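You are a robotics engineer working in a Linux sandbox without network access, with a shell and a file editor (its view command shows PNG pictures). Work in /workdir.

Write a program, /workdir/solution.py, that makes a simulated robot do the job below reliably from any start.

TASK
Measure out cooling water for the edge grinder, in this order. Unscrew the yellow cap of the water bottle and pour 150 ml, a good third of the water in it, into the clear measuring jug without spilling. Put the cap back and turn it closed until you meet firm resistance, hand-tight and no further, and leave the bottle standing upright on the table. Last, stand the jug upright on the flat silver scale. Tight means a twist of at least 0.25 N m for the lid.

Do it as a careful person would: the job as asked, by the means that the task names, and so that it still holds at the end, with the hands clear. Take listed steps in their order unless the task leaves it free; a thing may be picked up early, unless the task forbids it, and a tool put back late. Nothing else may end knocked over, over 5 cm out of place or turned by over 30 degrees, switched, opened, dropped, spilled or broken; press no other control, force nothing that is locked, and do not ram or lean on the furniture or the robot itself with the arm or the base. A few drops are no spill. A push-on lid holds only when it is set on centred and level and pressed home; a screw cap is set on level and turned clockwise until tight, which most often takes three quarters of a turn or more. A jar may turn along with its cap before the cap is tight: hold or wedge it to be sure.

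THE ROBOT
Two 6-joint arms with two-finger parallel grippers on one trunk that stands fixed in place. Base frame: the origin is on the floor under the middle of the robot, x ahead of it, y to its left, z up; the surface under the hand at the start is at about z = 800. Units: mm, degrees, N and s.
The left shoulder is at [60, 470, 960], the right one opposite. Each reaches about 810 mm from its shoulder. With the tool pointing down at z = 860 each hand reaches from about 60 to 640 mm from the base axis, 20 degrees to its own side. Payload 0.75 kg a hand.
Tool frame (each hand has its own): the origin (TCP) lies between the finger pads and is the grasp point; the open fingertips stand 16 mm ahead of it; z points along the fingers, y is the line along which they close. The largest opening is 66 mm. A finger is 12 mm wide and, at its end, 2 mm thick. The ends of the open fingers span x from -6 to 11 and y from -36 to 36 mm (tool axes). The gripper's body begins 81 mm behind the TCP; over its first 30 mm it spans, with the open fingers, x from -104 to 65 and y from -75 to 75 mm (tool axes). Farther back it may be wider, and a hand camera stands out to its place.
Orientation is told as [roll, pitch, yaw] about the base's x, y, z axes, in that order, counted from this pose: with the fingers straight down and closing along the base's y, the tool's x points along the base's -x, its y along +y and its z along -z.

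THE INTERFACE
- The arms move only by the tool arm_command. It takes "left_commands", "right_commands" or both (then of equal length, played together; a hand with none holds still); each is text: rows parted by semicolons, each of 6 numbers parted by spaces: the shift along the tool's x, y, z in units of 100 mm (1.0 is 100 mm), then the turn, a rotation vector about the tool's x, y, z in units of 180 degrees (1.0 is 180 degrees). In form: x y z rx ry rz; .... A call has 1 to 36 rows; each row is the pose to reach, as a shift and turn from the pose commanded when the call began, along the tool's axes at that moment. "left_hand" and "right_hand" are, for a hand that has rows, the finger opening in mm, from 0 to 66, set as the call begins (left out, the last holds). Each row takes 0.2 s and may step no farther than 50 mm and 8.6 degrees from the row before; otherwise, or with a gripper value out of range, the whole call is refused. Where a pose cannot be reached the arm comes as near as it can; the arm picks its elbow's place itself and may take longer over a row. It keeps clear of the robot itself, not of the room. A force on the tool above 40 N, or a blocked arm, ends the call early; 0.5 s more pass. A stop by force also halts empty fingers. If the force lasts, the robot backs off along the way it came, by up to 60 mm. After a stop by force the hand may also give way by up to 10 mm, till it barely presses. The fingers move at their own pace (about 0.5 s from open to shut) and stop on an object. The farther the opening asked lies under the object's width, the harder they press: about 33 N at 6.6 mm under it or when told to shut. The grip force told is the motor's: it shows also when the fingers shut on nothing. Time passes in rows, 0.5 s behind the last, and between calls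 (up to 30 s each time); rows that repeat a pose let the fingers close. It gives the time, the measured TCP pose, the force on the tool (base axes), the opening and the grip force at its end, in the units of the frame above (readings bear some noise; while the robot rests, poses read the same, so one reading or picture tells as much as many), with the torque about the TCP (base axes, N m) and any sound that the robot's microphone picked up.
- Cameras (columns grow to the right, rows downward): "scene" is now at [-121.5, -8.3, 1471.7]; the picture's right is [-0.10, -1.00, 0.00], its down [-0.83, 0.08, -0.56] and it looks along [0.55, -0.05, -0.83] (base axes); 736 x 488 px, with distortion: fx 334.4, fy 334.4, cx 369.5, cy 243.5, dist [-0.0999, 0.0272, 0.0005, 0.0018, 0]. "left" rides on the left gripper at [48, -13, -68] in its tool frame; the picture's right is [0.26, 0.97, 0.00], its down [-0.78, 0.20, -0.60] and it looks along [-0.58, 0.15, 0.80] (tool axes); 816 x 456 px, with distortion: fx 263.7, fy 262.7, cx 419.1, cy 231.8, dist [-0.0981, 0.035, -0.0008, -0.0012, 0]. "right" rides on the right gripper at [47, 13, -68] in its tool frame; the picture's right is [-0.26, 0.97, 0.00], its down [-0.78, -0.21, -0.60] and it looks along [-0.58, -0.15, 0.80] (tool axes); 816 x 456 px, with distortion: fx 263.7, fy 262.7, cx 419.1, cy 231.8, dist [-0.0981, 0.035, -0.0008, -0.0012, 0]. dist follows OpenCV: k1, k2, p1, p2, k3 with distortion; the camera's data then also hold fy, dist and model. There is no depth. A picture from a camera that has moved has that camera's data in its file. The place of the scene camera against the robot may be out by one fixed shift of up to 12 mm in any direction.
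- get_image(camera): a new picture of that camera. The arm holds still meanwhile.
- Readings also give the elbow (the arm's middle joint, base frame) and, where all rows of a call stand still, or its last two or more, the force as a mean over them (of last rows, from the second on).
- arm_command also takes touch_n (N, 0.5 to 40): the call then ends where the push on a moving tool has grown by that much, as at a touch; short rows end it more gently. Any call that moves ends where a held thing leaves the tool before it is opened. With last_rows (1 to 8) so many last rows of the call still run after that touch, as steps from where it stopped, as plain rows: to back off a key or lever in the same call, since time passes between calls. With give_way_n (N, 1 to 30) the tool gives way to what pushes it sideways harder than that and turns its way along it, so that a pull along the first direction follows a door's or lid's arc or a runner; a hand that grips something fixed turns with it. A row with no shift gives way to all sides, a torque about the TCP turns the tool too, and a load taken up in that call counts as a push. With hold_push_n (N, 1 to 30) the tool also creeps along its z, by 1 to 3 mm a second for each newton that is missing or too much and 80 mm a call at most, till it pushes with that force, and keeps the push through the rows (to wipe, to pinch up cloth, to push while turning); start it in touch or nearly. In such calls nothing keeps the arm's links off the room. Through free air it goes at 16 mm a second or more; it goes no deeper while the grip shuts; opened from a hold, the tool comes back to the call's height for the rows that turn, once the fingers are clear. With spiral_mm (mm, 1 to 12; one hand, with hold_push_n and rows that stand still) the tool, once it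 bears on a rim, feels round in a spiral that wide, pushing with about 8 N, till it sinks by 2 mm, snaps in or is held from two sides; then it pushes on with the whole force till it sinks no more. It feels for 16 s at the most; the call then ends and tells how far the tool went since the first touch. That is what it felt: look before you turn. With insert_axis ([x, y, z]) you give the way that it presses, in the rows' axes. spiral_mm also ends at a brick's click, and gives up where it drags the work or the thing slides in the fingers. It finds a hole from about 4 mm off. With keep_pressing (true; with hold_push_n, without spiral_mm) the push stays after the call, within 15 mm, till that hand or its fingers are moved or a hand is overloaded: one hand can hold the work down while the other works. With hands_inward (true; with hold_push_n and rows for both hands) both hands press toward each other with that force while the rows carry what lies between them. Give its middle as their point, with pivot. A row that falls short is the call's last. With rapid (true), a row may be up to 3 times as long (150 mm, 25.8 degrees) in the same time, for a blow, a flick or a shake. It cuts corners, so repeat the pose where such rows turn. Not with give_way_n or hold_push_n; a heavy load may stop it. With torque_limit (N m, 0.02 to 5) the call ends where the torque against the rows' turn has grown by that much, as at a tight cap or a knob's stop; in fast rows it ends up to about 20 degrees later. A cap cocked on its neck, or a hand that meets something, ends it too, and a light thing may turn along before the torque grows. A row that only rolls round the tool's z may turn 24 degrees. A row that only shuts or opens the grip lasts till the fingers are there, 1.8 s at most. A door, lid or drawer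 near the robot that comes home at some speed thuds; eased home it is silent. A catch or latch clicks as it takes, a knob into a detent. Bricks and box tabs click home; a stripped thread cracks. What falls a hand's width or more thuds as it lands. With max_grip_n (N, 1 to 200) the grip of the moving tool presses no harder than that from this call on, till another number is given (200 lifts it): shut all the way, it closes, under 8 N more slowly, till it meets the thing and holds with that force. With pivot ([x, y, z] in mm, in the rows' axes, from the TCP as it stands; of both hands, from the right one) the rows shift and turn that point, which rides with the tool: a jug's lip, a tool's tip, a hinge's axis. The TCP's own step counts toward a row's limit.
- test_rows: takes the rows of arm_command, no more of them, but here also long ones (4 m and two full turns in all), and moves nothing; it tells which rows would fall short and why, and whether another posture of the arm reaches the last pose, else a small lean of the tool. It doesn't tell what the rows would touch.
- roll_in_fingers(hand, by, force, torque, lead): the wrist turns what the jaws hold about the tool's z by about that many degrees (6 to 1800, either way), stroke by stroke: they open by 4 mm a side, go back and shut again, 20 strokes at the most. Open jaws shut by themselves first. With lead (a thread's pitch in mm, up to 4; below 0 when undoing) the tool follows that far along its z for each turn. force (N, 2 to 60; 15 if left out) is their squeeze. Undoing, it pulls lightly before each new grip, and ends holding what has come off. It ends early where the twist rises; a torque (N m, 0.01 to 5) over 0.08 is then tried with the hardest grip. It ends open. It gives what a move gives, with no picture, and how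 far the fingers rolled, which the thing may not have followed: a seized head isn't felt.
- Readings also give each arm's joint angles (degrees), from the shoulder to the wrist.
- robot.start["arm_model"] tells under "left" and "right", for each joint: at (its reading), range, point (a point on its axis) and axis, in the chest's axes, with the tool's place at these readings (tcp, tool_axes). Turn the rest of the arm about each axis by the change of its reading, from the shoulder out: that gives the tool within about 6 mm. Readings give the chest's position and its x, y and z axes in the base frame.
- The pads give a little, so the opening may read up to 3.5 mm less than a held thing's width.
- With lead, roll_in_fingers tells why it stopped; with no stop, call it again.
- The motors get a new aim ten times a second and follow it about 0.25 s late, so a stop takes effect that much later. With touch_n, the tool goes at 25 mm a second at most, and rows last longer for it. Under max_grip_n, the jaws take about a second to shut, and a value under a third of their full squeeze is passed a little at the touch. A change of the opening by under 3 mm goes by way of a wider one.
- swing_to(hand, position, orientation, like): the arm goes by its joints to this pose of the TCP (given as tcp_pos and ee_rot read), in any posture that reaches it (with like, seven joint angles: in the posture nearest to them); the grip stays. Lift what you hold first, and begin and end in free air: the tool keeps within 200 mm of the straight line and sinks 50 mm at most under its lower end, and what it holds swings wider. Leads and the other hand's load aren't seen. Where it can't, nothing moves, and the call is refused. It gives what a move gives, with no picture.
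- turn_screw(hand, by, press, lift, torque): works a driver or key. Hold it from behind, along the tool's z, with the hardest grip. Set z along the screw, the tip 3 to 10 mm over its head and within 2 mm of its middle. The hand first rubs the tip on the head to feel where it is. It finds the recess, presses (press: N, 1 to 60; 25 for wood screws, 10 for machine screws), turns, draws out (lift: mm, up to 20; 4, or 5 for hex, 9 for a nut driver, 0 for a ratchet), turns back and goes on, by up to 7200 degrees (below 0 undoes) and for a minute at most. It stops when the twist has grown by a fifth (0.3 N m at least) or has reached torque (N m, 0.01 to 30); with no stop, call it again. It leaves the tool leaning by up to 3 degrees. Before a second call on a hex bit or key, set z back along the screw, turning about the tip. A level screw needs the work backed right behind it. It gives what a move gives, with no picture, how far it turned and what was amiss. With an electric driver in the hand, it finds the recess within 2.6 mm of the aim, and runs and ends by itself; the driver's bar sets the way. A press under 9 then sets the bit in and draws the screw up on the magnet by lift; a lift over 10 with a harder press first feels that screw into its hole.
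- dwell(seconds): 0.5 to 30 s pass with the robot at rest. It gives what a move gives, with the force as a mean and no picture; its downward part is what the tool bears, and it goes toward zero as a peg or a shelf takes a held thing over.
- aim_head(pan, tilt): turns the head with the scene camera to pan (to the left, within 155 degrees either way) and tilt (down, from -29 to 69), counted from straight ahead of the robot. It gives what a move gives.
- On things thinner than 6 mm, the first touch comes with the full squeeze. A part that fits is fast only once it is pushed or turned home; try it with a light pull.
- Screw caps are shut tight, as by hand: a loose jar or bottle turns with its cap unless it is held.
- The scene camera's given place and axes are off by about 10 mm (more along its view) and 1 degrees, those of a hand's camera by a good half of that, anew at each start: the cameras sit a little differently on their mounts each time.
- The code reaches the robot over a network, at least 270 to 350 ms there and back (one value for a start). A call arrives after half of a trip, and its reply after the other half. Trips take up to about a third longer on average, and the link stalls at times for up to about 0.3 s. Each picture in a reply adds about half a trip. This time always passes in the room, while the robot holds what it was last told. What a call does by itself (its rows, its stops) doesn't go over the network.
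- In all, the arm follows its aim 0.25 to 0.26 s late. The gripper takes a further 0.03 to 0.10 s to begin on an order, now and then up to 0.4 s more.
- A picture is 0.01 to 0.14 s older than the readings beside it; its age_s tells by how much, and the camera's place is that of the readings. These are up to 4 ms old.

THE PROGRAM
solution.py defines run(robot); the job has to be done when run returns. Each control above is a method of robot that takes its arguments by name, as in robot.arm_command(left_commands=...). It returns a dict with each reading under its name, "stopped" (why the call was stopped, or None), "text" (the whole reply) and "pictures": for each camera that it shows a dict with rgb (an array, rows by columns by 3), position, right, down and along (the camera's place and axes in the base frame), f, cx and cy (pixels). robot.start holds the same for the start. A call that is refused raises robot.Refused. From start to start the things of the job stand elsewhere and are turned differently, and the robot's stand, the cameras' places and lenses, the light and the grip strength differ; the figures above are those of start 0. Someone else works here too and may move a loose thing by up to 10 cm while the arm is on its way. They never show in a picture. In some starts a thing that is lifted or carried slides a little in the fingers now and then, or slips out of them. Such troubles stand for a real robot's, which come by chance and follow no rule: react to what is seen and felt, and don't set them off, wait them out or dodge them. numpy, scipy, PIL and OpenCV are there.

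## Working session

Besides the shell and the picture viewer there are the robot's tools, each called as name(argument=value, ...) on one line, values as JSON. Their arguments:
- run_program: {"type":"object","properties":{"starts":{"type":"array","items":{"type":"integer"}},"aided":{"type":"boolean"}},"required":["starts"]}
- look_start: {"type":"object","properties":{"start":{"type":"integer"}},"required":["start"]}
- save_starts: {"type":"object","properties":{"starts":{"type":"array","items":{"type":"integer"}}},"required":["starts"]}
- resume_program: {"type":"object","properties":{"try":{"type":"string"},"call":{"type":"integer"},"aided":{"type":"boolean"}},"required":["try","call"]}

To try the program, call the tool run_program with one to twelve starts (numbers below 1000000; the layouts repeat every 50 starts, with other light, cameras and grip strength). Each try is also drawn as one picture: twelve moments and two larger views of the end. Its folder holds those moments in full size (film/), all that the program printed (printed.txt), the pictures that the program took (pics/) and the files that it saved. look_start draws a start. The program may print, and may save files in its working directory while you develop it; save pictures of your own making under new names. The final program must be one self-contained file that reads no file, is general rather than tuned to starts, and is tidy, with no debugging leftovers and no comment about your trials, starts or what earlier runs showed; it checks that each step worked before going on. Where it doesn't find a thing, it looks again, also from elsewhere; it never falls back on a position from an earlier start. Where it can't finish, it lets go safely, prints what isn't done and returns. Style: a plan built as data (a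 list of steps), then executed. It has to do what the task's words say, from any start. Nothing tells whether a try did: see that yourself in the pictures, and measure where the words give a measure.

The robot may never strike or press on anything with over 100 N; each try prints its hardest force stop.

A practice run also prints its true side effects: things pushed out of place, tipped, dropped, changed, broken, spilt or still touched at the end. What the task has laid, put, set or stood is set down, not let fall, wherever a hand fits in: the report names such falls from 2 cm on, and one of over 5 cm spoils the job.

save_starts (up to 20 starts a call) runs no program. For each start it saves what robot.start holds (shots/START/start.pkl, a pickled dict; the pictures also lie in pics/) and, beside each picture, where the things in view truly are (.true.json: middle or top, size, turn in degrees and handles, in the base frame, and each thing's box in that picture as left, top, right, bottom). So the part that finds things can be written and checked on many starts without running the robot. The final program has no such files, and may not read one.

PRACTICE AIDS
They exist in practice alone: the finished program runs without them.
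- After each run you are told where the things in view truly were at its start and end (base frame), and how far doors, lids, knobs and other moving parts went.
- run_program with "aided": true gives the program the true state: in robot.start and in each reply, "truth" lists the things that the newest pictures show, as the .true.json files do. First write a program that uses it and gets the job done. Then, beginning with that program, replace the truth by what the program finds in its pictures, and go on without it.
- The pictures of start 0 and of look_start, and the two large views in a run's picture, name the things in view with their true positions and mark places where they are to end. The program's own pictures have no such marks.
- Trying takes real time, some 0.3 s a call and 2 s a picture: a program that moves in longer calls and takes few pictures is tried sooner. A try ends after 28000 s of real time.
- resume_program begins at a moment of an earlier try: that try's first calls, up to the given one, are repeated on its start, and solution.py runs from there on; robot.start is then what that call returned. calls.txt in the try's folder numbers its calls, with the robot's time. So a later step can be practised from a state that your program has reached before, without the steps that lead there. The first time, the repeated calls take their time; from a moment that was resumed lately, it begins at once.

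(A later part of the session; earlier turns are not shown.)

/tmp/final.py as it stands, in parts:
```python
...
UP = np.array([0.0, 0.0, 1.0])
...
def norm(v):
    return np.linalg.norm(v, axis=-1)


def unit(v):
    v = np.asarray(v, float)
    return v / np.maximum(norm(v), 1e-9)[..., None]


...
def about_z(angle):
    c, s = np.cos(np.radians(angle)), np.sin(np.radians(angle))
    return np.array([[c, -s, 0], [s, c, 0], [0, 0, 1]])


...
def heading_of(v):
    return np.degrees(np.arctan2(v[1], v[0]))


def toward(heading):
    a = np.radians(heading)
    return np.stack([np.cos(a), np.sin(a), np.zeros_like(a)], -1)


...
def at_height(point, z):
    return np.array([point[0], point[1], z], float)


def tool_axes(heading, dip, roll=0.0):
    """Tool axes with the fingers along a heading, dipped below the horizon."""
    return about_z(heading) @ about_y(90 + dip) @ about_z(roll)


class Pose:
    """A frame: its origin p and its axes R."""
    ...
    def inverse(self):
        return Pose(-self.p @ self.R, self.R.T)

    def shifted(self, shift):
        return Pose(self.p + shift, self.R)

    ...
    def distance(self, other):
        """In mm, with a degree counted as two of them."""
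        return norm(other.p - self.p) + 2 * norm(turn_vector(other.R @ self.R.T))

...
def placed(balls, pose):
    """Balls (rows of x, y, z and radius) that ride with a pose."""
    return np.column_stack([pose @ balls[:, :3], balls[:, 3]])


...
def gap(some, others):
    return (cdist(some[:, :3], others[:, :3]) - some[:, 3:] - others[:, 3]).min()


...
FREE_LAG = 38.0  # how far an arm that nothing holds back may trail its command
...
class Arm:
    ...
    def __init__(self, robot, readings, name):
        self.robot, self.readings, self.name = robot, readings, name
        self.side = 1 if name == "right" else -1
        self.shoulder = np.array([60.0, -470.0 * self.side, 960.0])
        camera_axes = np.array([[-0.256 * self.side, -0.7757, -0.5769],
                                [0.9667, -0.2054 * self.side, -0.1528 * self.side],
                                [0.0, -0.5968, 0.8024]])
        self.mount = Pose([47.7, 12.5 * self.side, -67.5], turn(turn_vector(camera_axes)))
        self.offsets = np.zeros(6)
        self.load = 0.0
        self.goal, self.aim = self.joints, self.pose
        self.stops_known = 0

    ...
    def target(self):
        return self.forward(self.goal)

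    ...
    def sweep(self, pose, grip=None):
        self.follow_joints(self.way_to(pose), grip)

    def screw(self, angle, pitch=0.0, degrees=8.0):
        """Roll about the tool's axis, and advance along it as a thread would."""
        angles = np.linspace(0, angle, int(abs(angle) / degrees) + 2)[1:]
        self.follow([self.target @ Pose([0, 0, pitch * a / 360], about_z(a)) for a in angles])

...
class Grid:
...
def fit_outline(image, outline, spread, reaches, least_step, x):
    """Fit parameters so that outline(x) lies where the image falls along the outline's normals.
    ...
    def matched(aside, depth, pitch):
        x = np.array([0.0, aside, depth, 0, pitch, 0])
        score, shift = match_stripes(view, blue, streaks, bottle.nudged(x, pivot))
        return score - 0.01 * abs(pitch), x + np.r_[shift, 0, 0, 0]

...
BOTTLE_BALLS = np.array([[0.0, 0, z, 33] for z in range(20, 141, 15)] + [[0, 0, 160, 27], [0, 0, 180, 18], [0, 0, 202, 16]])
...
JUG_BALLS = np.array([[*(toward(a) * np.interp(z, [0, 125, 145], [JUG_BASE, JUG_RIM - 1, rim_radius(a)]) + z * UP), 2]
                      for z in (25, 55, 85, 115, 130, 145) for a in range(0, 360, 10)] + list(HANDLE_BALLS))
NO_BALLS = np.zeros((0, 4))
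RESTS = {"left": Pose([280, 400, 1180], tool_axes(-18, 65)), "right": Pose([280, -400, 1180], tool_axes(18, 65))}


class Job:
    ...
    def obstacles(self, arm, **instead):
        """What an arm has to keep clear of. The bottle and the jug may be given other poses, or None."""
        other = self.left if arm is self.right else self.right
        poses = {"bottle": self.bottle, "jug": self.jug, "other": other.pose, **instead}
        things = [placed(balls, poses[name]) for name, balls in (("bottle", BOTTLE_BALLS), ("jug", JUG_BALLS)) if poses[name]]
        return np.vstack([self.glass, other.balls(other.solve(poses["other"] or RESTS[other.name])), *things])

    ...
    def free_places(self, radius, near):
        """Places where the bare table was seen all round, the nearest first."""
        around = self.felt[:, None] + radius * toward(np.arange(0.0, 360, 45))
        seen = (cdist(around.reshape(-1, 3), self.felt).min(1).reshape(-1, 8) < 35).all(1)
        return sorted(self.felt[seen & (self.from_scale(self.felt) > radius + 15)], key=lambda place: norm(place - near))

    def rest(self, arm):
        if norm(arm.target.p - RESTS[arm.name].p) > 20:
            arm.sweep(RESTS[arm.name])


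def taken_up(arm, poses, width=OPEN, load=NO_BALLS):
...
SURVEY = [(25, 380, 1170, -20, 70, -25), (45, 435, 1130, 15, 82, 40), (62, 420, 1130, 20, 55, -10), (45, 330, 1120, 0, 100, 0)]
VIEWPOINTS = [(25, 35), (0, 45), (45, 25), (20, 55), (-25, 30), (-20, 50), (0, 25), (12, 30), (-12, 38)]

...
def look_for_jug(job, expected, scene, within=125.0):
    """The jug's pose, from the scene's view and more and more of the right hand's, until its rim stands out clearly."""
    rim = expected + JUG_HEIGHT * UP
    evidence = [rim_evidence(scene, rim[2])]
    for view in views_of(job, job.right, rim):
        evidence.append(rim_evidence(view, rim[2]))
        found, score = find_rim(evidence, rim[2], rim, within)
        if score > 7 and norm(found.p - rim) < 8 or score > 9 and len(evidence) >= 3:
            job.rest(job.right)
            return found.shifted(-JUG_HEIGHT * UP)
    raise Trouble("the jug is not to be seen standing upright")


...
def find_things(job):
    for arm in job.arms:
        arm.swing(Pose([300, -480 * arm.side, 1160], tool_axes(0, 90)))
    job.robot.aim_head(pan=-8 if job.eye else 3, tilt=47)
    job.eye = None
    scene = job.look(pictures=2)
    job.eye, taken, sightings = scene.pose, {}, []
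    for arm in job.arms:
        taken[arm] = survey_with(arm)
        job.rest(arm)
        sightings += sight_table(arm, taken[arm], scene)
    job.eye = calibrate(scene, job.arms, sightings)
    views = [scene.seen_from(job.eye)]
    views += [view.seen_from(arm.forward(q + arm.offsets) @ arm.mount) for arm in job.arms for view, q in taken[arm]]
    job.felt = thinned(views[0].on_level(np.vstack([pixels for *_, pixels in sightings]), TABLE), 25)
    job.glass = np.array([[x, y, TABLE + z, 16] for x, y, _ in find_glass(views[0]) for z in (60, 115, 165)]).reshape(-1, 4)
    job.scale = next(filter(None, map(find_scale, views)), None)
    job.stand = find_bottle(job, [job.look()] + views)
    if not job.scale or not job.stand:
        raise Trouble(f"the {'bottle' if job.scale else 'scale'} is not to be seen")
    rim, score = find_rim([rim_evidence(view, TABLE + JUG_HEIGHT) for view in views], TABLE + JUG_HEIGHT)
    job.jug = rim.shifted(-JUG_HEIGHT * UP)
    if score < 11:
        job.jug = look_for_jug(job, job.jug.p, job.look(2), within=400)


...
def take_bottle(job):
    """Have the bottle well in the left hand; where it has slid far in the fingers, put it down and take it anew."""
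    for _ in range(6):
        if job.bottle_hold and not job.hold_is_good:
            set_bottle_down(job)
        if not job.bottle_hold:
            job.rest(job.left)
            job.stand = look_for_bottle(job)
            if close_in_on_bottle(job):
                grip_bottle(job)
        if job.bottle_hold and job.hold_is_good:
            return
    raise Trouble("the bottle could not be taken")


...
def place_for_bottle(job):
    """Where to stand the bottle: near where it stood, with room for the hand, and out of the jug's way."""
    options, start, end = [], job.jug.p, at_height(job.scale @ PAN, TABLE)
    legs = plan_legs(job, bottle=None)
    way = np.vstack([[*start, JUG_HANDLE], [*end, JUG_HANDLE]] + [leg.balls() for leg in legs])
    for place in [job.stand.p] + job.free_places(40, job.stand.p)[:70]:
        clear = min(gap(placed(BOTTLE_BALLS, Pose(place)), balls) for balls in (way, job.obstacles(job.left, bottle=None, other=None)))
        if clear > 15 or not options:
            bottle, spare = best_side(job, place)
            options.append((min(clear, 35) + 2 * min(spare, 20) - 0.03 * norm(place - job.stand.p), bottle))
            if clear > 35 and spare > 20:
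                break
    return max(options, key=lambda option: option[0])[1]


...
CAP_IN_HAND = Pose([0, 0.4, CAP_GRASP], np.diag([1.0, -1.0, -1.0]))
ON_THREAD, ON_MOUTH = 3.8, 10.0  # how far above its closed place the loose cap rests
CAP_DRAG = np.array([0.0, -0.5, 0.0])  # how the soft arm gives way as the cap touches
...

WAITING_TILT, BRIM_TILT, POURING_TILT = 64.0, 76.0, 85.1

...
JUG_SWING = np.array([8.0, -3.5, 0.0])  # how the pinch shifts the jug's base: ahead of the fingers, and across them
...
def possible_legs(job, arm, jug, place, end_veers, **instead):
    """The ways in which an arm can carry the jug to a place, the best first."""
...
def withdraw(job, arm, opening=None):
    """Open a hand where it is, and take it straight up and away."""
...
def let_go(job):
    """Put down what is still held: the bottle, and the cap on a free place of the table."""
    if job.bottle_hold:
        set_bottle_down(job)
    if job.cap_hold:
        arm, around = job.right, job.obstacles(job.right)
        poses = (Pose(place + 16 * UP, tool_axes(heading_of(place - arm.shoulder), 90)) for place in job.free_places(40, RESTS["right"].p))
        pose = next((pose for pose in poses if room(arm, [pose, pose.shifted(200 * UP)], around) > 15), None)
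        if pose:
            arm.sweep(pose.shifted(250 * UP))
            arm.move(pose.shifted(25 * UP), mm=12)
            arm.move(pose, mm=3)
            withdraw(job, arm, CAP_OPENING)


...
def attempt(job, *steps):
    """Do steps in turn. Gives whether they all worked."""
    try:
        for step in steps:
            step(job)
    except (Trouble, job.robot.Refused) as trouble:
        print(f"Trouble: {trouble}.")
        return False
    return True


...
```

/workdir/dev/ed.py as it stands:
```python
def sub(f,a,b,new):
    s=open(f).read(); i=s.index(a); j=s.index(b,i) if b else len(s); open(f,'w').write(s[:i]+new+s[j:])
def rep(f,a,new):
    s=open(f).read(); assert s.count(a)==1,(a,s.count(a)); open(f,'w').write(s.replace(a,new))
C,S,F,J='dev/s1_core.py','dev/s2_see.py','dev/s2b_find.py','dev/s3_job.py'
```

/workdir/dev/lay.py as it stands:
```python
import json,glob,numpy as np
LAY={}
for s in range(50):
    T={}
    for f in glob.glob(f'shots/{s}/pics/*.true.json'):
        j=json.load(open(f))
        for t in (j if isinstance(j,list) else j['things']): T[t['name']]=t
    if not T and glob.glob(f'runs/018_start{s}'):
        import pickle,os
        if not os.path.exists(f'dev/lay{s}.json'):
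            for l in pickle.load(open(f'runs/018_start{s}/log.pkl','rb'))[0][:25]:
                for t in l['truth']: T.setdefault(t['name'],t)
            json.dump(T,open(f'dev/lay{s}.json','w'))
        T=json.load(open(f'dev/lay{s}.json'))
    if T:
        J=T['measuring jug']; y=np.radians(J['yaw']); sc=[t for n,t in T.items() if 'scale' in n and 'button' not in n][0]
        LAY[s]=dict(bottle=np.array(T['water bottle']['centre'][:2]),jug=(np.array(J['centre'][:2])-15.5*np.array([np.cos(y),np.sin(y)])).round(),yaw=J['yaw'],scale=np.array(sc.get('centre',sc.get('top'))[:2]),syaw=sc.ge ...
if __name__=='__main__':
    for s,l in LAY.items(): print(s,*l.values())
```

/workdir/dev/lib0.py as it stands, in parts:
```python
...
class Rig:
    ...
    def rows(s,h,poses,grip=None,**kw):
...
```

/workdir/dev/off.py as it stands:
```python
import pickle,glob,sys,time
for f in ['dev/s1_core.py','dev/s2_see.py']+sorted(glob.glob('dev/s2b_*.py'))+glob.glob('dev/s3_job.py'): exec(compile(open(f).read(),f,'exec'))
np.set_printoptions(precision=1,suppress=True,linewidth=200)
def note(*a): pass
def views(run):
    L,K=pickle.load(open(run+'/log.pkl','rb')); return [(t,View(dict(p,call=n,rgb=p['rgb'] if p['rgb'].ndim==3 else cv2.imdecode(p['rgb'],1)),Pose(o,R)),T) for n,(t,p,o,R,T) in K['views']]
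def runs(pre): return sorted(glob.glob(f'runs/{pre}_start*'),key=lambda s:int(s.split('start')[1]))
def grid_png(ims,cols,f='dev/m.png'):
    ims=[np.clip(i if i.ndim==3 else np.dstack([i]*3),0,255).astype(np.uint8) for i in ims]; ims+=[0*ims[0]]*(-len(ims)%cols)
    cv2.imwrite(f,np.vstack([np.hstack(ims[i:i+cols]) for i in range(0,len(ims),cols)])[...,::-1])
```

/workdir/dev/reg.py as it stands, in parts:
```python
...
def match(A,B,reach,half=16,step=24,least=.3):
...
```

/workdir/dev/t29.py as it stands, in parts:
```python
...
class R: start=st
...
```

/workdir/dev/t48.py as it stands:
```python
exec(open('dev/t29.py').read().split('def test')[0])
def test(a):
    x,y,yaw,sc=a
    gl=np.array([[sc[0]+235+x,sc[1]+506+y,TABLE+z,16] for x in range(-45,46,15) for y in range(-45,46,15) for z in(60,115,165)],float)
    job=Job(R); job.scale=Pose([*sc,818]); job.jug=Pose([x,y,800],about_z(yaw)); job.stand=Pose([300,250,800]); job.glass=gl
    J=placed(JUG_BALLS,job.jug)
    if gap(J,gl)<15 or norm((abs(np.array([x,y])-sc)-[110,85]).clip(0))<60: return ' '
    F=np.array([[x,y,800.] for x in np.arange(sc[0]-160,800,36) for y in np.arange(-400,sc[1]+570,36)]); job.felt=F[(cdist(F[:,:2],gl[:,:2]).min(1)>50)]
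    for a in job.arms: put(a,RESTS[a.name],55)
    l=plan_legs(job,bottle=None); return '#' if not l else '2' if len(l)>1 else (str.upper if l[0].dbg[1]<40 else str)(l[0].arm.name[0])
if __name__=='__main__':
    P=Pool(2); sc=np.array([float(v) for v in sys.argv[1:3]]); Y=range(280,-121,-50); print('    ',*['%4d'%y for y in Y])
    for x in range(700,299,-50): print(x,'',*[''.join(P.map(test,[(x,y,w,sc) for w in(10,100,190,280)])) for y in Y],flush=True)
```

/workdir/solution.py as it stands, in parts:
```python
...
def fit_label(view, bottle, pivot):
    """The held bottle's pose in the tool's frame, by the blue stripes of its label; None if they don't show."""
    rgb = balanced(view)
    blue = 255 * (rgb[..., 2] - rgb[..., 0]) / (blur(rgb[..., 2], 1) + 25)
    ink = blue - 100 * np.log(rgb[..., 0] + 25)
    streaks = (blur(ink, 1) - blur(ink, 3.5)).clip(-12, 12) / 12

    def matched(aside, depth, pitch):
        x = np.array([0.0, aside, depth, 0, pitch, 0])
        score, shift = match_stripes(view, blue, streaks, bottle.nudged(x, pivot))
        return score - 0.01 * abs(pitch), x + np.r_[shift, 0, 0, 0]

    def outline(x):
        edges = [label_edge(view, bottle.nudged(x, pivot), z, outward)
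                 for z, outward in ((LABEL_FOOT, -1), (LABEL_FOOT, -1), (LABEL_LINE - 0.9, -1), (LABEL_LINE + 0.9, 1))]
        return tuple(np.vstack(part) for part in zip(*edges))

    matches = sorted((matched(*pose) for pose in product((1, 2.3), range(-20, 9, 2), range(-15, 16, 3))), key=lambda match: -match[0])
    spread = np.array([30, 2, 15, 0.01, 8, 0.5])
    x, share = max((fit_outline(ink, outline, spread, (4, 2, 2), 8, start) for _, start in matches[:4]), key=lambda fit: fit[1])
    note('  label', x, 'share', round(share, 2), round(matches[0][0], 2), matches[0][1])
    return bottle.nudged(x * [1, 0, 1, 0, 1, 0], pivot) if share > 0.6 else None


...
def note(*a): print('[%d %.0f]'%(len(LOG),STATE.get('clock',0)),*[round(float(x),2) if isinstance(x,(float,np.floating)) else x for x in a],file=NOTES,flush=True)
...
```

View /workdir/runs/023_start53/film.png

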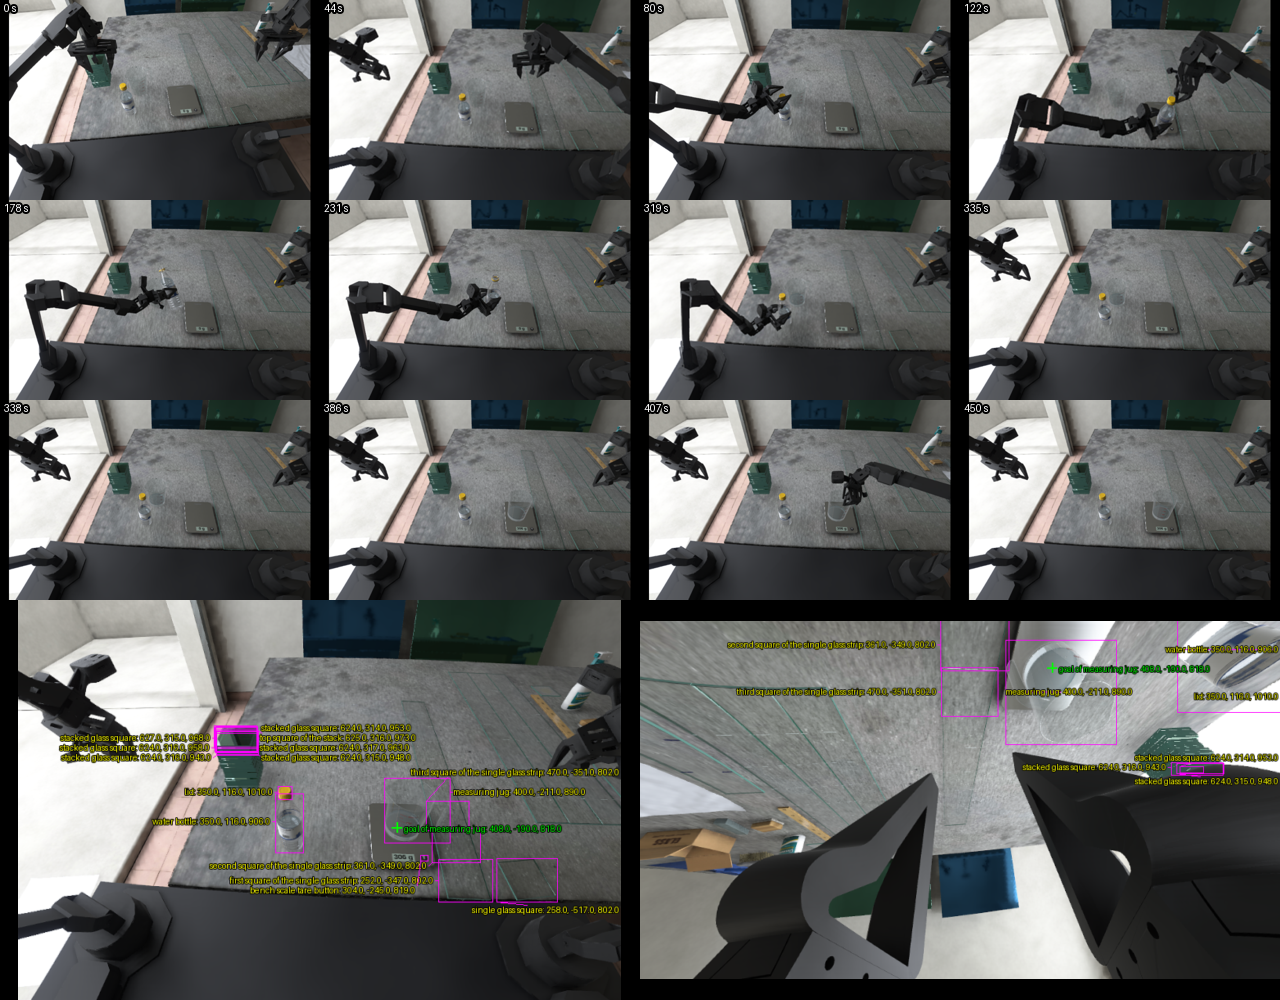

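```bash
cd /workdir && cat > /tmp/e.py <<'EOF'
exec(open('dev/ed.py').read())
rep(J,"except (Trouble, job.robot.Refused) as trouble:","except (Trouble, job.robot.Refused, ValueError) as trouble:")
s=open(J).read()
s=s.replace('''
    def rest(self, arm):
        if norm(arm.target.p - RESTS[arm.name].p) > 20:
            arm.sweep(RESTS[arm.name])
''','').replace('''RESTS = {"left": Pose([280, 400, 1180], tool_axes(-18, 65)), "right": Pose([280, -400, 1180], tool_axes(18, 65))}
''','').replace('job.rest(arm)','arm.rest()').replace('job.rest(job.right)','job.right.rest()').replace('job.rest(job.left)','job.left.rest()').replace('RESTS[other.name]','other.resting').replace('RESTS["right"].p','arm.resting.p')
assert 'RESTS' not in s and 'job.rest' not in s
open(J,'w').write(s)
rep(C,"        camera_axes = np","        self.resting = Pose([280, -400 * self.side, 1180], tool_axes(18 * self.side, 65))\n        camera_axes = np")
rep(C,"    def screw(self","    def rest(self):\n        if norm(self.target.p - self.resting.p) > 20:\n            self.sweep(self.resting)\n\n    def screw(self")
EOF
python3 /tmp/e.py; python3 dev/final.py /tmp/final.py; awk 'length>125{print NR": "$0}' /tmp/final.py; sed -n '1425,1500p;1585,1730p' /tmp/final.py
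```

```text
undefined set()
unused {'__matmul__', 'run', '__init__', '_'} set()
unused in withdraw {'job'}
1723 lines; longest 136 ; over 130: 4
332:                 off, done = min(((here.distance(rows[k]), k + 1) for k in range(max(0, last - 4), last)), default=(np.inf, 0))
765:     matches = sorted((matched(*pose) for pose in product((1, 2.3), range(-20, 9, 2), range(-15, 16, 3))), key=lambda match: -match[0])
767:     x, share = max((fit_outline(ink, outline, spread, (4, 2, 2), 8, start) for _, start in matches[:4]), key=lambda fit: fit[1])
928:         things = [placed(balls, poses[name]) for name, balls in (("bottle", BOTTLE_BALLS), ("jug", JUG_BALLS)) if poses[name]]
956: SURVEY = [(25, 380, 1170, -20, 70, -25), (45, 435, 1130, 15, 82, 40), (62, 420, 1130, 20, 55, -10), (45, 330, 1120, 0, 100, 0)]
1203:         clear = min(gap(placed(BOTTLE_BALLS, Pose(place)), balls) for balls in (way, job.obstacles(job.left, bottle=None, other=None)))
1362:     """Line the held cap up with the ring on the neck and lower it. Gives whether it sank onto the thread; else it is lifted."""
1545:         self.hold = self.take.inverse() @ jug.shifted(about_z(heading_of(self.take.R[:, 1]) - 90) @ (JUG_SWING * [1, side, 1]))
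1583:         legs = (next(possible_legs(job, arm, jug, pan + short * unit(at_height(arm.shoulder - pan, 0)), (0, 25, -25), **instead), None)
1684:         poses = (Pose(place + 16 * UP, tool_axes(heading_of(place - arm.shoulder), 90)) for place in job.free_places(40, arm.resting.p))
def pouring_way(job):
    """The bottle's pose over the jug as a function of its tilt, from the side that leaves the most room."""
    def way(heading, side, height):
        def bottle_at(tilt):
            axes = about_z(heading) @ turn([-side * tilt, 0, 0])
            back = np.interp(tilt, [0, 45, 60], [155, 45, 22])
            above = np.interp(tilt, [0, 45, 60, 68, 85], [165, 130, 62, 42, 28])
            lip = rim + (height + above) * UP - back * toward(heading + 90 * side)
            return Pose(lip - axes @ [0, side * MOUTH_RADIUS, MOUTH], axes)
        return bottle_at

    options, rim = [], job.jug.p + JUG_HEIGHT * UP
    to_jug = (rim - job.left.shoulder)[:2]
    load, around = placed(BOTTLE_BALLS, job.bottle_hold), job.obstacles(job.left, bottle=None, other=None)
    for side, veer, height in product((1, -1), range(-45, 46, 15), (0, 12, 25)):
        bottle_at = way(heading_of(to_jug) - side * np.degrees(np.arcsin(135 / norm(to_jug))) + veer, side, height)
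        poses = [job.holding(bottle_at(tilt)) for tilt in (0, 15, 30, 45, 55, 62, 68, 76, 88)]
        spare = room(job.left, poses, around, job.left.width, load)
        strain = max(job.left.strain(pose, FULL_WEIGHT) for pose in poses)
        options.append((min(spare, 14) - 0.1 * abs(veer) - 0.15 * height - 12 * strain + 2 * side, spare, bottle_at))
    _, spare, bottle_at = max(options, key=lambda option: option[0])
    if spare < 3:
        raise Trouble("there is no room to pour")
    return bottle_at


def tilt_bottle(job, bottle_at, start, end, degrees):
    tilts = np.linspace(start, end, int(abs(end - start) / degrees) + 2)[1:]
    job.left.follow([job.holding(bottle_at(tilt)) for tilt in tilts])


def bottle_tilt(job):
    return angle_between(UP, job.bottle.R[:, 2])


def bring_mouth_over_jug(job, bottle_at):
    """Tilt the bottle, short of pouring. Gives whether it is still well held and the jug still under its mouth."""
    for start, end, degrees in ((0, 45, 2.5), (45, WAITING_TILT, 1.5)):
        tilt_bottle(job, bottle_at, start, end, degrees)
        if not (note_hold(job) and check_jug(job)):
            return False
    return True


def let_water_run(job, bottle_at):
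    """Tilt the bottle as far as leaves the rest of its water standing level with the lip, and let it run out."""
    arm, tilt = job.left, POURING_TILT - 1
    tilt_bottle(job, bottle_at, WAITING_TILT, BRIM_TILT, 1)
    arm.load = FULL_WEIGHT - NEWTON_PER_ML * WANTED_ML / 2
    tilt_bottle(job, bottle_at, BRIM_TILT, tilt, 0.3)
    note_hold(job)
    held = 0
    for _ in range(8):
        missing = POURING_TILT - bottle_tilt(job)
        if missing > 0.15:
            tilt_bottle(job, bottle_at, tilt, tilt + 0.9 * missing, 0.3)
            tilt, held = tilt + 0.9 * missing, 0
        elif held < 2:
            arm.wait(3.5)
            held += 1
    job.tilt_reached = bottle_tilt(job)
    note_hold(job)


def check_water(job):
    check_jug(job)
    views = chain([job.look(2)], views_of(job, job.right, job.jug.p + JUG_HEIGHT * UP))
    if not any(water_shows(view, job.jug) for view in views):
        raise Trouble("no water is to be seen in the jug")
    job.right.rest()


def pour_water(job):
    for _ in range(5):
        if job.tilt_reached > POURING_TILT - 0.3:
            return
        return max(filter(None, legs), key=lambda leg: leg.merit - 0.4 * norm((leg.put @ leg.hold).p - pan), default=None)

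    direct = onto_pan(job.jug, job.arms)
    if direct:
        return [direct]
    for place in job.free_places(JUG_BASE, at_height(pan, TABLE) + [-40, 170, 0])[:8]:
        for arm in job.arms:
            for first in islice(possible_legs(job, arm, job.jug, place, (0, 30, -30), **instead), 6):
                second = onto_pan(first.put @ first.hold, [job.right])
                if second:
                    return [first, second]
    return []


def holds_jug(arm):
    return 0.8 < arm.width < 20


def set_jug_down(job, put):
    arm = job.leg.arm
    set_down(arm, put)
    job.jug, job.leg = put @ job.leg.hold, None
    arm.grip(RIM_OPENING)
    above = raised(put, 60)
    arm.move(above, aloof(above), mm=8)
    arm.rest()


def carry_jug(job, leg):
    """Carry the jug one leg, unless it is no longer where the leg begins."""
    arm = leg.arm
    arm.sweep(aloof(leg.before), RIM_OPENING)
    arm.move(leg.before, mm=10)
    if not jug_is_at(job.jug, [job.look(2), arm.look()]):
        arm.move(aloof(leg.before))
        arm.rest()
        return
    arm.move(leg.take, mm=6)
    arm.grip(0)
    if not holds_jug(arm):
        raise Trouble("the fingers missed the jug's wall")
    job.leg, arm.load = leg, JUG_WEIGHT
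    arm.move(raised(leg.eased, 4), leg.lifted, mm=4)
    arm.move(leg.over, mm=10, degrees=3)
    set_jug_down(job, leg.put)


def stand_jug(job):
    check_jug(job)
    for leeway in (20, 20, 30, 35, 35):
        if job.jug.p[2] < TABLE + 5:
            scene = job.look()
            job.scale, job.stand = find_scale(scene) or job.scale, find_bottle(job, [scene]) or job.stand
        elif norm(job.jug.p - job.scale @ PAN) < leeway:
            return
        legs = plan_legs(job)
        if not legs:
            raise Trouble("no hand can bring the jug to the scale")
        carry_jug(job, legs[0])
        job.jug = look_for_jug(job, job.jug.p, job.look(2))
    raise Trouble("the jug did not get onto the scale")


# ---------------------------------------------------------------- the plan

def withdraw(job, arm, opening=None):
    """Open a hand where it is, and take it straight up and away."""
    arm.load = 0.0
    if opening:
        arm.grip(opening)
    if arm.target.p[2] < 1150:
        arm.move(arm.target.shifted(max(45, 1085 - arm.target.p[2]) * UP), mm=8)
    arm.rest()


def recover(job):
    """After trouble: find out what is still held, put the jug down, and bring free hands out of the way."""
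    leg = job.leg
    if leg:
        put, over = min((leg.take, leg.lifted), (leg.put, leg.over), key=lambda end: norm(end[0].p - leg.arm.pose.p))
        if holds_jug(leg.arm):
            leg.arm.move(over, mm=8, degrees=3)
            set_jug_down(job, put)
        else:
            job.jug, job.leg = Pose(at_height(leg.arm.pose.p, put.p[2]), leg.arm.pose.R) @ leg.hold, None
    if not holds_cap(job.right):
        job.cap_hold = None
    withdraw(job, job.right, None if job.cap_hold else 46)
    if not (job.bottle_hold and holds_bottle(job.left)):
        job.bottle_hold = None
        withdraw(job, job.left, OPEN if abs(job.left.pose.R[2, 2]) < 0.3 else RIM_OPENING)


def let_go(job):
    """Put down what is still held: the bottle, and the cap on a free place of the table."""
    if job.bottle_hold:
        set_bottle_down(job)
    if job.cap_hold:
        arm, around = job.right, job.obstacles(job.right)
        poses = (Pose(place + 16 * UP, tool_axes(heading_of(place - arm.shoulder), 90)) for place in job.free_places(40, arm.resting.p))
        pose = next((pose for pose in poses if room(arm, [pose, pose.shifted(200 * UP)], around) > 15), None)
        if pose:
            arm.sweep(pose.shifted(250 * UP))
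            arm.move(pose.shifted(25 * UP), mm=12)
            arm.move(pose, mm=3)
            withdraw(job, arm, CAP_OPENING)


PLAN = [
    ("find the things", find_things),
    ("take the bottle", take_bottle),
    ("unscrew the cap", unscrew_cap),
    ("pour 150 ml into the jug", pour_water),
    ("screw the cap back on", close_bottle),
    ("stand the bottle on the table", stand_bottle),
    ("see that the water is in the jug", check_water),
    ("stand the jug on the scale", stand_jug),
]


def attempt(job, *steps):
    """Do steps in turn. Gives whether they all worked."""
    try:
        for step in steps:
            step(job)
    except (Trouble, job.robot.Refused, ValueError) as trouble:
        print(f"Trouble: {trouble}.")
        return False
    return True


def run(robot):
    job = Job(robot)
    for number, (_, step) in enumerate(PLAN):
        if not (attempt(job, step) or attempt(job, recover, step) or attempt(job, recover, step)):
            attempt(job, recover, let_go)
            print("Not done: " + "; ".join(name for name, _ in PLAN[number:]) + ".")
            return
```

```bash
cd /workdir && cat > /tmp/e.py <<'EOF'
exec(open('dev/ed.py').read())
s=open(J).read().replace('withdraw(job, ','withdraw('); open(J,'w').write(s)
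rep(C,'''                off, done = min(((here.distance(rows[k]), k + 1) for k in range(max(0, last - 4), last)), default=(np.inf, 0))
                if off > FREE_LAG''','''                lags = ((here.distance(rows[k]), k + 1) for k in range(max(0, last - 4), last))
                lag, done = min(lags, default=(np.inf, 0))
                if lag > FREE_LAG''')
sub(S,"    matches = sorted((matched","    note('  label'",'''    guesses = product((1, 2.3), range(-20, 9, 2), range(-15, 16, 3))
    matches = sorted((matched(*guess) for guess in guesses), key=lambda match: -match[0])
    spread = np.array([30, 2, 15, 0.01, 8, 0.5])
    fits = (fit_outline(ink, outline, spread, (4, 2, 2), 8, start) for _, start in matches[:4])
    x, share = max(fits, key=lambda fit: fit[1])
''')
rep(J,'''        things = [placed(balls, poses[name]) for name, balls in (("bottle", BOTTLE_BALLS), ("jug", JUG_BALLS)) if poses[name]]
''','''        shapes = {"bottle": BOTTLE_BALLS, "jug": JUG_BALLS}
        things = [placed(balls, poses[name]) for name, balls in shapes.items() if poses[name]]
''')
sub(J,"SURVEY = [","VIEWPOINTS","""# the hand's heading and reach from its shoulder, its height, and its lean, dip and roll
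SURVEY = [(25, 380, 1170, -20, 70, -25), (45, 435, 1130, 15, 82, 40),
          (62, 420, 1130, 20, 55, -10), (45, 330, 1120, 0, 100, 0)]
# the camera's bearing and rise from the thing that it looks at
""")
rep(J,'''    for place in [job.stand.p] + job.free_places(40, job.stand.p)[:70]:
        clear = min(gap(placed(BOTTLE_BALLS, Pose(place)), balls) for balls in (way, job.obstacles(job.left, bottle=None, other=None)))
''','''    around = np.vstack([way, job.obstacles(job.left, bottle=None, other=None)])
    for place in [job.stand.p] + job.free_places(40, job.stand.p)[:70]:
        clear = gap(placed(BOTTLE_BALLS, Pose(place)), around)
''')
rep(J,"Line the held cap up with the ring on the neck and lower it. Gives whether it sank onto the thread; else it is lifted.","Line the cap up with the neck's ring and lower it. Gives whether it sank onto the thread; else it is lifted.")
rep(J,'''        self.hold = self.take.inverse() @ jug.shifted(about_z(heading_of(self.take.R[:, 1]) - 90) @ (JUG_SWING * [1, side, 1]))
''','''        swing = about_z(heading_of(self.take.R[:, 1]) - 90) @ (JUG_SWING * [1, side, 1])
        self.hold = self.take.inverse() @ jug.shifted(swing)
''')
rep(J,'''        legs = (next(possible_legs(job, arm, jug, pan + short * unit(at_height(arm.shoulder - pan, 0)), (0, 25, -25), **instead), None)
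                for short in (0, 20) for arm in arms)
''','''        ends = [(arm, pan + short * toward(heading_of(arm.shoulder - pan))) for short in (0, 20) for arm in arms]
        legs = (next(possible_legs(job, arm, jug, end, (0, 25, -25), **instead), None) for arm, end in ends)
''')
rep(J,'''        poses = (Pose(place + 16 * UP, tool_axes(heading_of(place - arm.shoulder), 90)) for place in job.free_places(40, arm.resting.p))
''','''        poses = (Pose(place + 16 * UP, tool_axes(heading_of(place - arm.shoulder), 90))
                 for place in job.free_places(40, arm.resting.p))
''')
rep(J,"WAITING_TILT, BRIM_TILT, POURING_TILT = 64.0, 76.0, 85.1","WAITING_TILT, BRIM_TILT = 64.0, 76.0\nPOURING_TILT = 85.1  # here the bottle keeps all but the wanted amount")
rep(J,"ON_THREAD, ON_MOUTH = 3.8","ON_THREAD, ON_MOUTH = 3.8")
EOF
python3 /tmp/e.py; python3 dev/final.py; grep -n -i -E "truth|trial|start [0-9]|debug|open\(|pickle" solution.py; grep -n "RESTS\|job.rest\|\.rest(" dev/t29.py | head; python3 dev/t29.py 1 2>&1 | tail -32 | cut -c1-150
```

```text
undefined set()
unused {'run', '__matmul__', '__init__', '_'} set()
1734 lines; longest 125 ; over 130: 0
16:    for a in job.arms: put(a,RESTS[a.name],55)
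multiprocessing.pool.RemoteTraceback: 
"""
Traceback (most recent call last):
  File "/workdir/dev/t29.py", line 16, in test
    for a in job.arms: put(a,RESTS[a.name],55)
                             ^^^^^
NameError: name 'RESTS' is not defined
"""

The above exception was the direct cause of the following exception:

Traceback (most recent call last):
  File "/workdir/dev/t29.py", line 30, in <module>
    for r in Pool(2).imap(test,[(s,int(k)) for k in sys.argv[1:] for s in LAY]): print(r)
             ~~~~~~~~~~~~^^^^^^^^^^^^^^^^^^^^^^^^^^^^^^^^^^^^^^^^^^^^^^^^^^^^^^
NameError: name 'RESTS' is not defined
```

```bash
cd /workdir && sed -i 's/RESTS\[a.name\]/a.resting/' dev/t29.py && python3 dev/t29.py 1 2>&1 | tail -8 | cut -c1-170; mkdir -p dev/v024; cp dev/s[123]*.py solution.py dev/v024/
```

```text
20 1 side 0/85 [ 255. -160.  895.] ((1, 0, 12, np.float64(0.05)), 16) moved 101/162 ('left', 35, 1, 0, 0, 19, 'q73/45 s0.0') 3s
21 1 side 0/84 [ 255. -160.  895.] ((1, 0, 12, np.float64(0.08)), 16) moved 102/104 ('left', 35, 1, 12, 0, 0, 'q75/43 s0.0') 3s
22 1 side 0/128 [ 255. -160.  895.] ((1, -30, 25, np.float64(0.84)), 13) moved 0/128 NOLEG 12s
23 1 side 0/31 [ 255. -160.  895.] ((1, 0, 12, 0.0), 16) moved 0/31 ('right', 75, 1, 24, 0, 0, 'q62/92 s0.0') 3s
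24 1 side 0/53 [ 255. -160.  895.] ((1, 0, 12, 0.0), 16) moved 0/53 ('right', 75, -1, -36, 0, 0, 'q72/90 s0.0') 3s
25 1 side 0/84 [ 255. -160.  895.] ((1, 0, 12, 0.0), 15) moved 0/84 ('right', 60, -1, -24, 0, 0, 'q63/105 s0.0') 3s
26 1 side 0/79 [ 255. -160.  895.] ((1, -30, 25, 0.0), 22) moved 103/114 ('left', 35, 1, 24, 0, 0, 'q58/43 s0.6') 2s
27 1 side 0/53 [ 255. -160.  895.] ((1, 0, 12, 0.0), 16) moved 0/53 ('right', 60, -1, -12, 0, 0, 'q57/112 s0.0') 2s
```

```bash
cd /workdir && cat dev/t29.py; python3 dev/t29.py 0 1 2 3 2>&1 | grep -v "q[0-9]" | cut -c1-170; python3 dev/t48.py 408 -140 2>&1 | tail -30
```

```text
exec(open('dev/off.py').read()); exec(open('dev/lay.py').read().split('if __name__')[0])
from multiprocessing import Pool
st=pickle.load(open('shots/0/start.pkl','rb'))
class R: start=st
def put(arm,pose,w):
    q=arm.solve(pose); arm.goal=q; arm.readings.update({arm.name+'_joint angles':np.insert(q,2,0),arm.name+'_tcp_pos':pose.p,arm.name+'_gripper_width':w})
def test(a):
    s,seed=a; l=dict(LAY[s]); rg=np.random.default_rng(seed*100+s); sc=l['scale']-[18,0]
    gl=np.array([[sc[0]+235+x,sc[1]+506+y,TABLE+z,16] for x in range(-45,46,15) for y in range(-45,46,15) for z in(60,115,165)],float)
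    while seed:
        m=dict(l); k='jug' if seed%2 else 'bottle'; m[k]=l[k]+toward(rg.uniform(0,360))[:2]*rg.uniform(40,100); m['yaw']=l['yaw'] if seed<3 else rg.uniform(-180,180)
        J=placed(JUG_BALLS,Pose([*m['jug'],800],about_z(m['yaw']))); B=placed(BOTTLE_BALLS,Pose([*m['bottle'],800]))
        if gap(J,B)>25 and gap(J,gl)>20 and gap(B,gl)>20 and norm((abs(m['jug']-sc)-[110,85]).clip(0))>65 and norm((abs(m['bottle']-sc)-[110,85]).clip(0))>45 and m[k][0]>sc[0]-130: l=m; break
    job=Job(R); job.scale=Pose([*sc,818]); job.jug=Pose([*l['jug'],800],about_z(l['yaw'])); job.stand=Pose([*l['bottle'],800]); job.glass=gl
    F=np.array([[x,y,800.] for x in np.arange(sc[0]-160,800,36) for y in np.arange(-400,sc[1]+570,36)]); job.felt=F[(cdist(F[:,:2],gl[:,:2]).min(1)>50)&(norm(F-job.stand.p)>60)]
    for a in job.arms: put(a,a.resting,55)
    t=time.time(); b,sp=best_side(job,job.stand.p); o=[s,seed,'side %.0f/%.0f'%(wrapped(heading_of(b.R[:,0])-heading_of(b.p-job.left.shoulder)),sp)]
    job.bottle_hold=BOTTLE_GRASP.inverse(); job.hold_was_seen=True; N=[]
    globals()['note']=lambda *a: N.append(a); globals()['tell']=globals()['truth']=lambda *a:0; globals()['note_hold']=globals()['check_jug']=lambda j:0
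    def fj(ps,grip=None): put(job.left,job.left.forward(ps[-1]),55)
    job.left.follow_joints=fj; put(job.left,b.shifted(100*UP)@BOTTLE_GRASP,55)
    try:
        present_bottle(job); o.append(job.bottle.p.round()); w=pouring_way(job); o.append(N[-1][1:2]+(round(N[-1][2]),)); carry_bottle(job,w(0)); present_bottle(job)
        p=place_for_bottle(job); carry_bottle(job,p.shifted(25*UP)); o.append('moved %.0f/%.0f'%(norm(p.p-job.stand.p),best_side(job,p.p)[1])); job.stand=p
    except Trouble as e: o.append(str(e))
    0 and o.append('carry '+' '.join('%.0f/%.0f/%d'%n[1:] for n in N if n[0]=='carry'))
    job.bottle_hold=None; o+=[l.dbg[:5]+(int(norm(l.dbg[5]-job.scale@PAN)),'q%d/%d s%.1f'%(l.arm.solve(l.take)[2],l.arm.solve(l.put)[2],l.arm.strain(l.take,3.1))) for l in plan_legs(job)] or ['NOLEG']
    return ' '.join(map(str,o))+' %.0fs'%(time.time()-t)
if __name__=='__main__':
    for r in Pool(2).imap(test,[(s,int(k)) for k in sys.argv[1:] for s in LAY]): print(r)
22 1 side 0/128 [ 255. -160.  895.] ((1, -30, 25, np.float64(0.84)), 13) moved 0/128 NOLEG 11s
      280  230  180  130   80   30  -20  -70 -120
multiprocessing.pool.RemoteTraceback: 
"""
Traceback (most recent call last):
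  File "/workdir/dev/t48.py", line 9, in test
    for a in job.arms: put(a,RESTS[a.name],55)
                             ^^^^^
NameError: name 'RESTS' is not defined
"""

The above exception was the direct cause of the following exception:

Traceback (most recent call last):
  File "/workdir/dev/t48.py", line 13, in <module>
    for x in range(700,299,-50): print(x,'',*[''.join(P.map(test,[(x,y,w,sc) for w in(10,100,190,280)])) for y in Y],flush=True)
                                                      ~~~~~^^^^^^^^^^^^^^^^^^^^^^^^^^^^^^^^^^^^^^^^^^^^
NameError: name 'RESTS' is not defined
```

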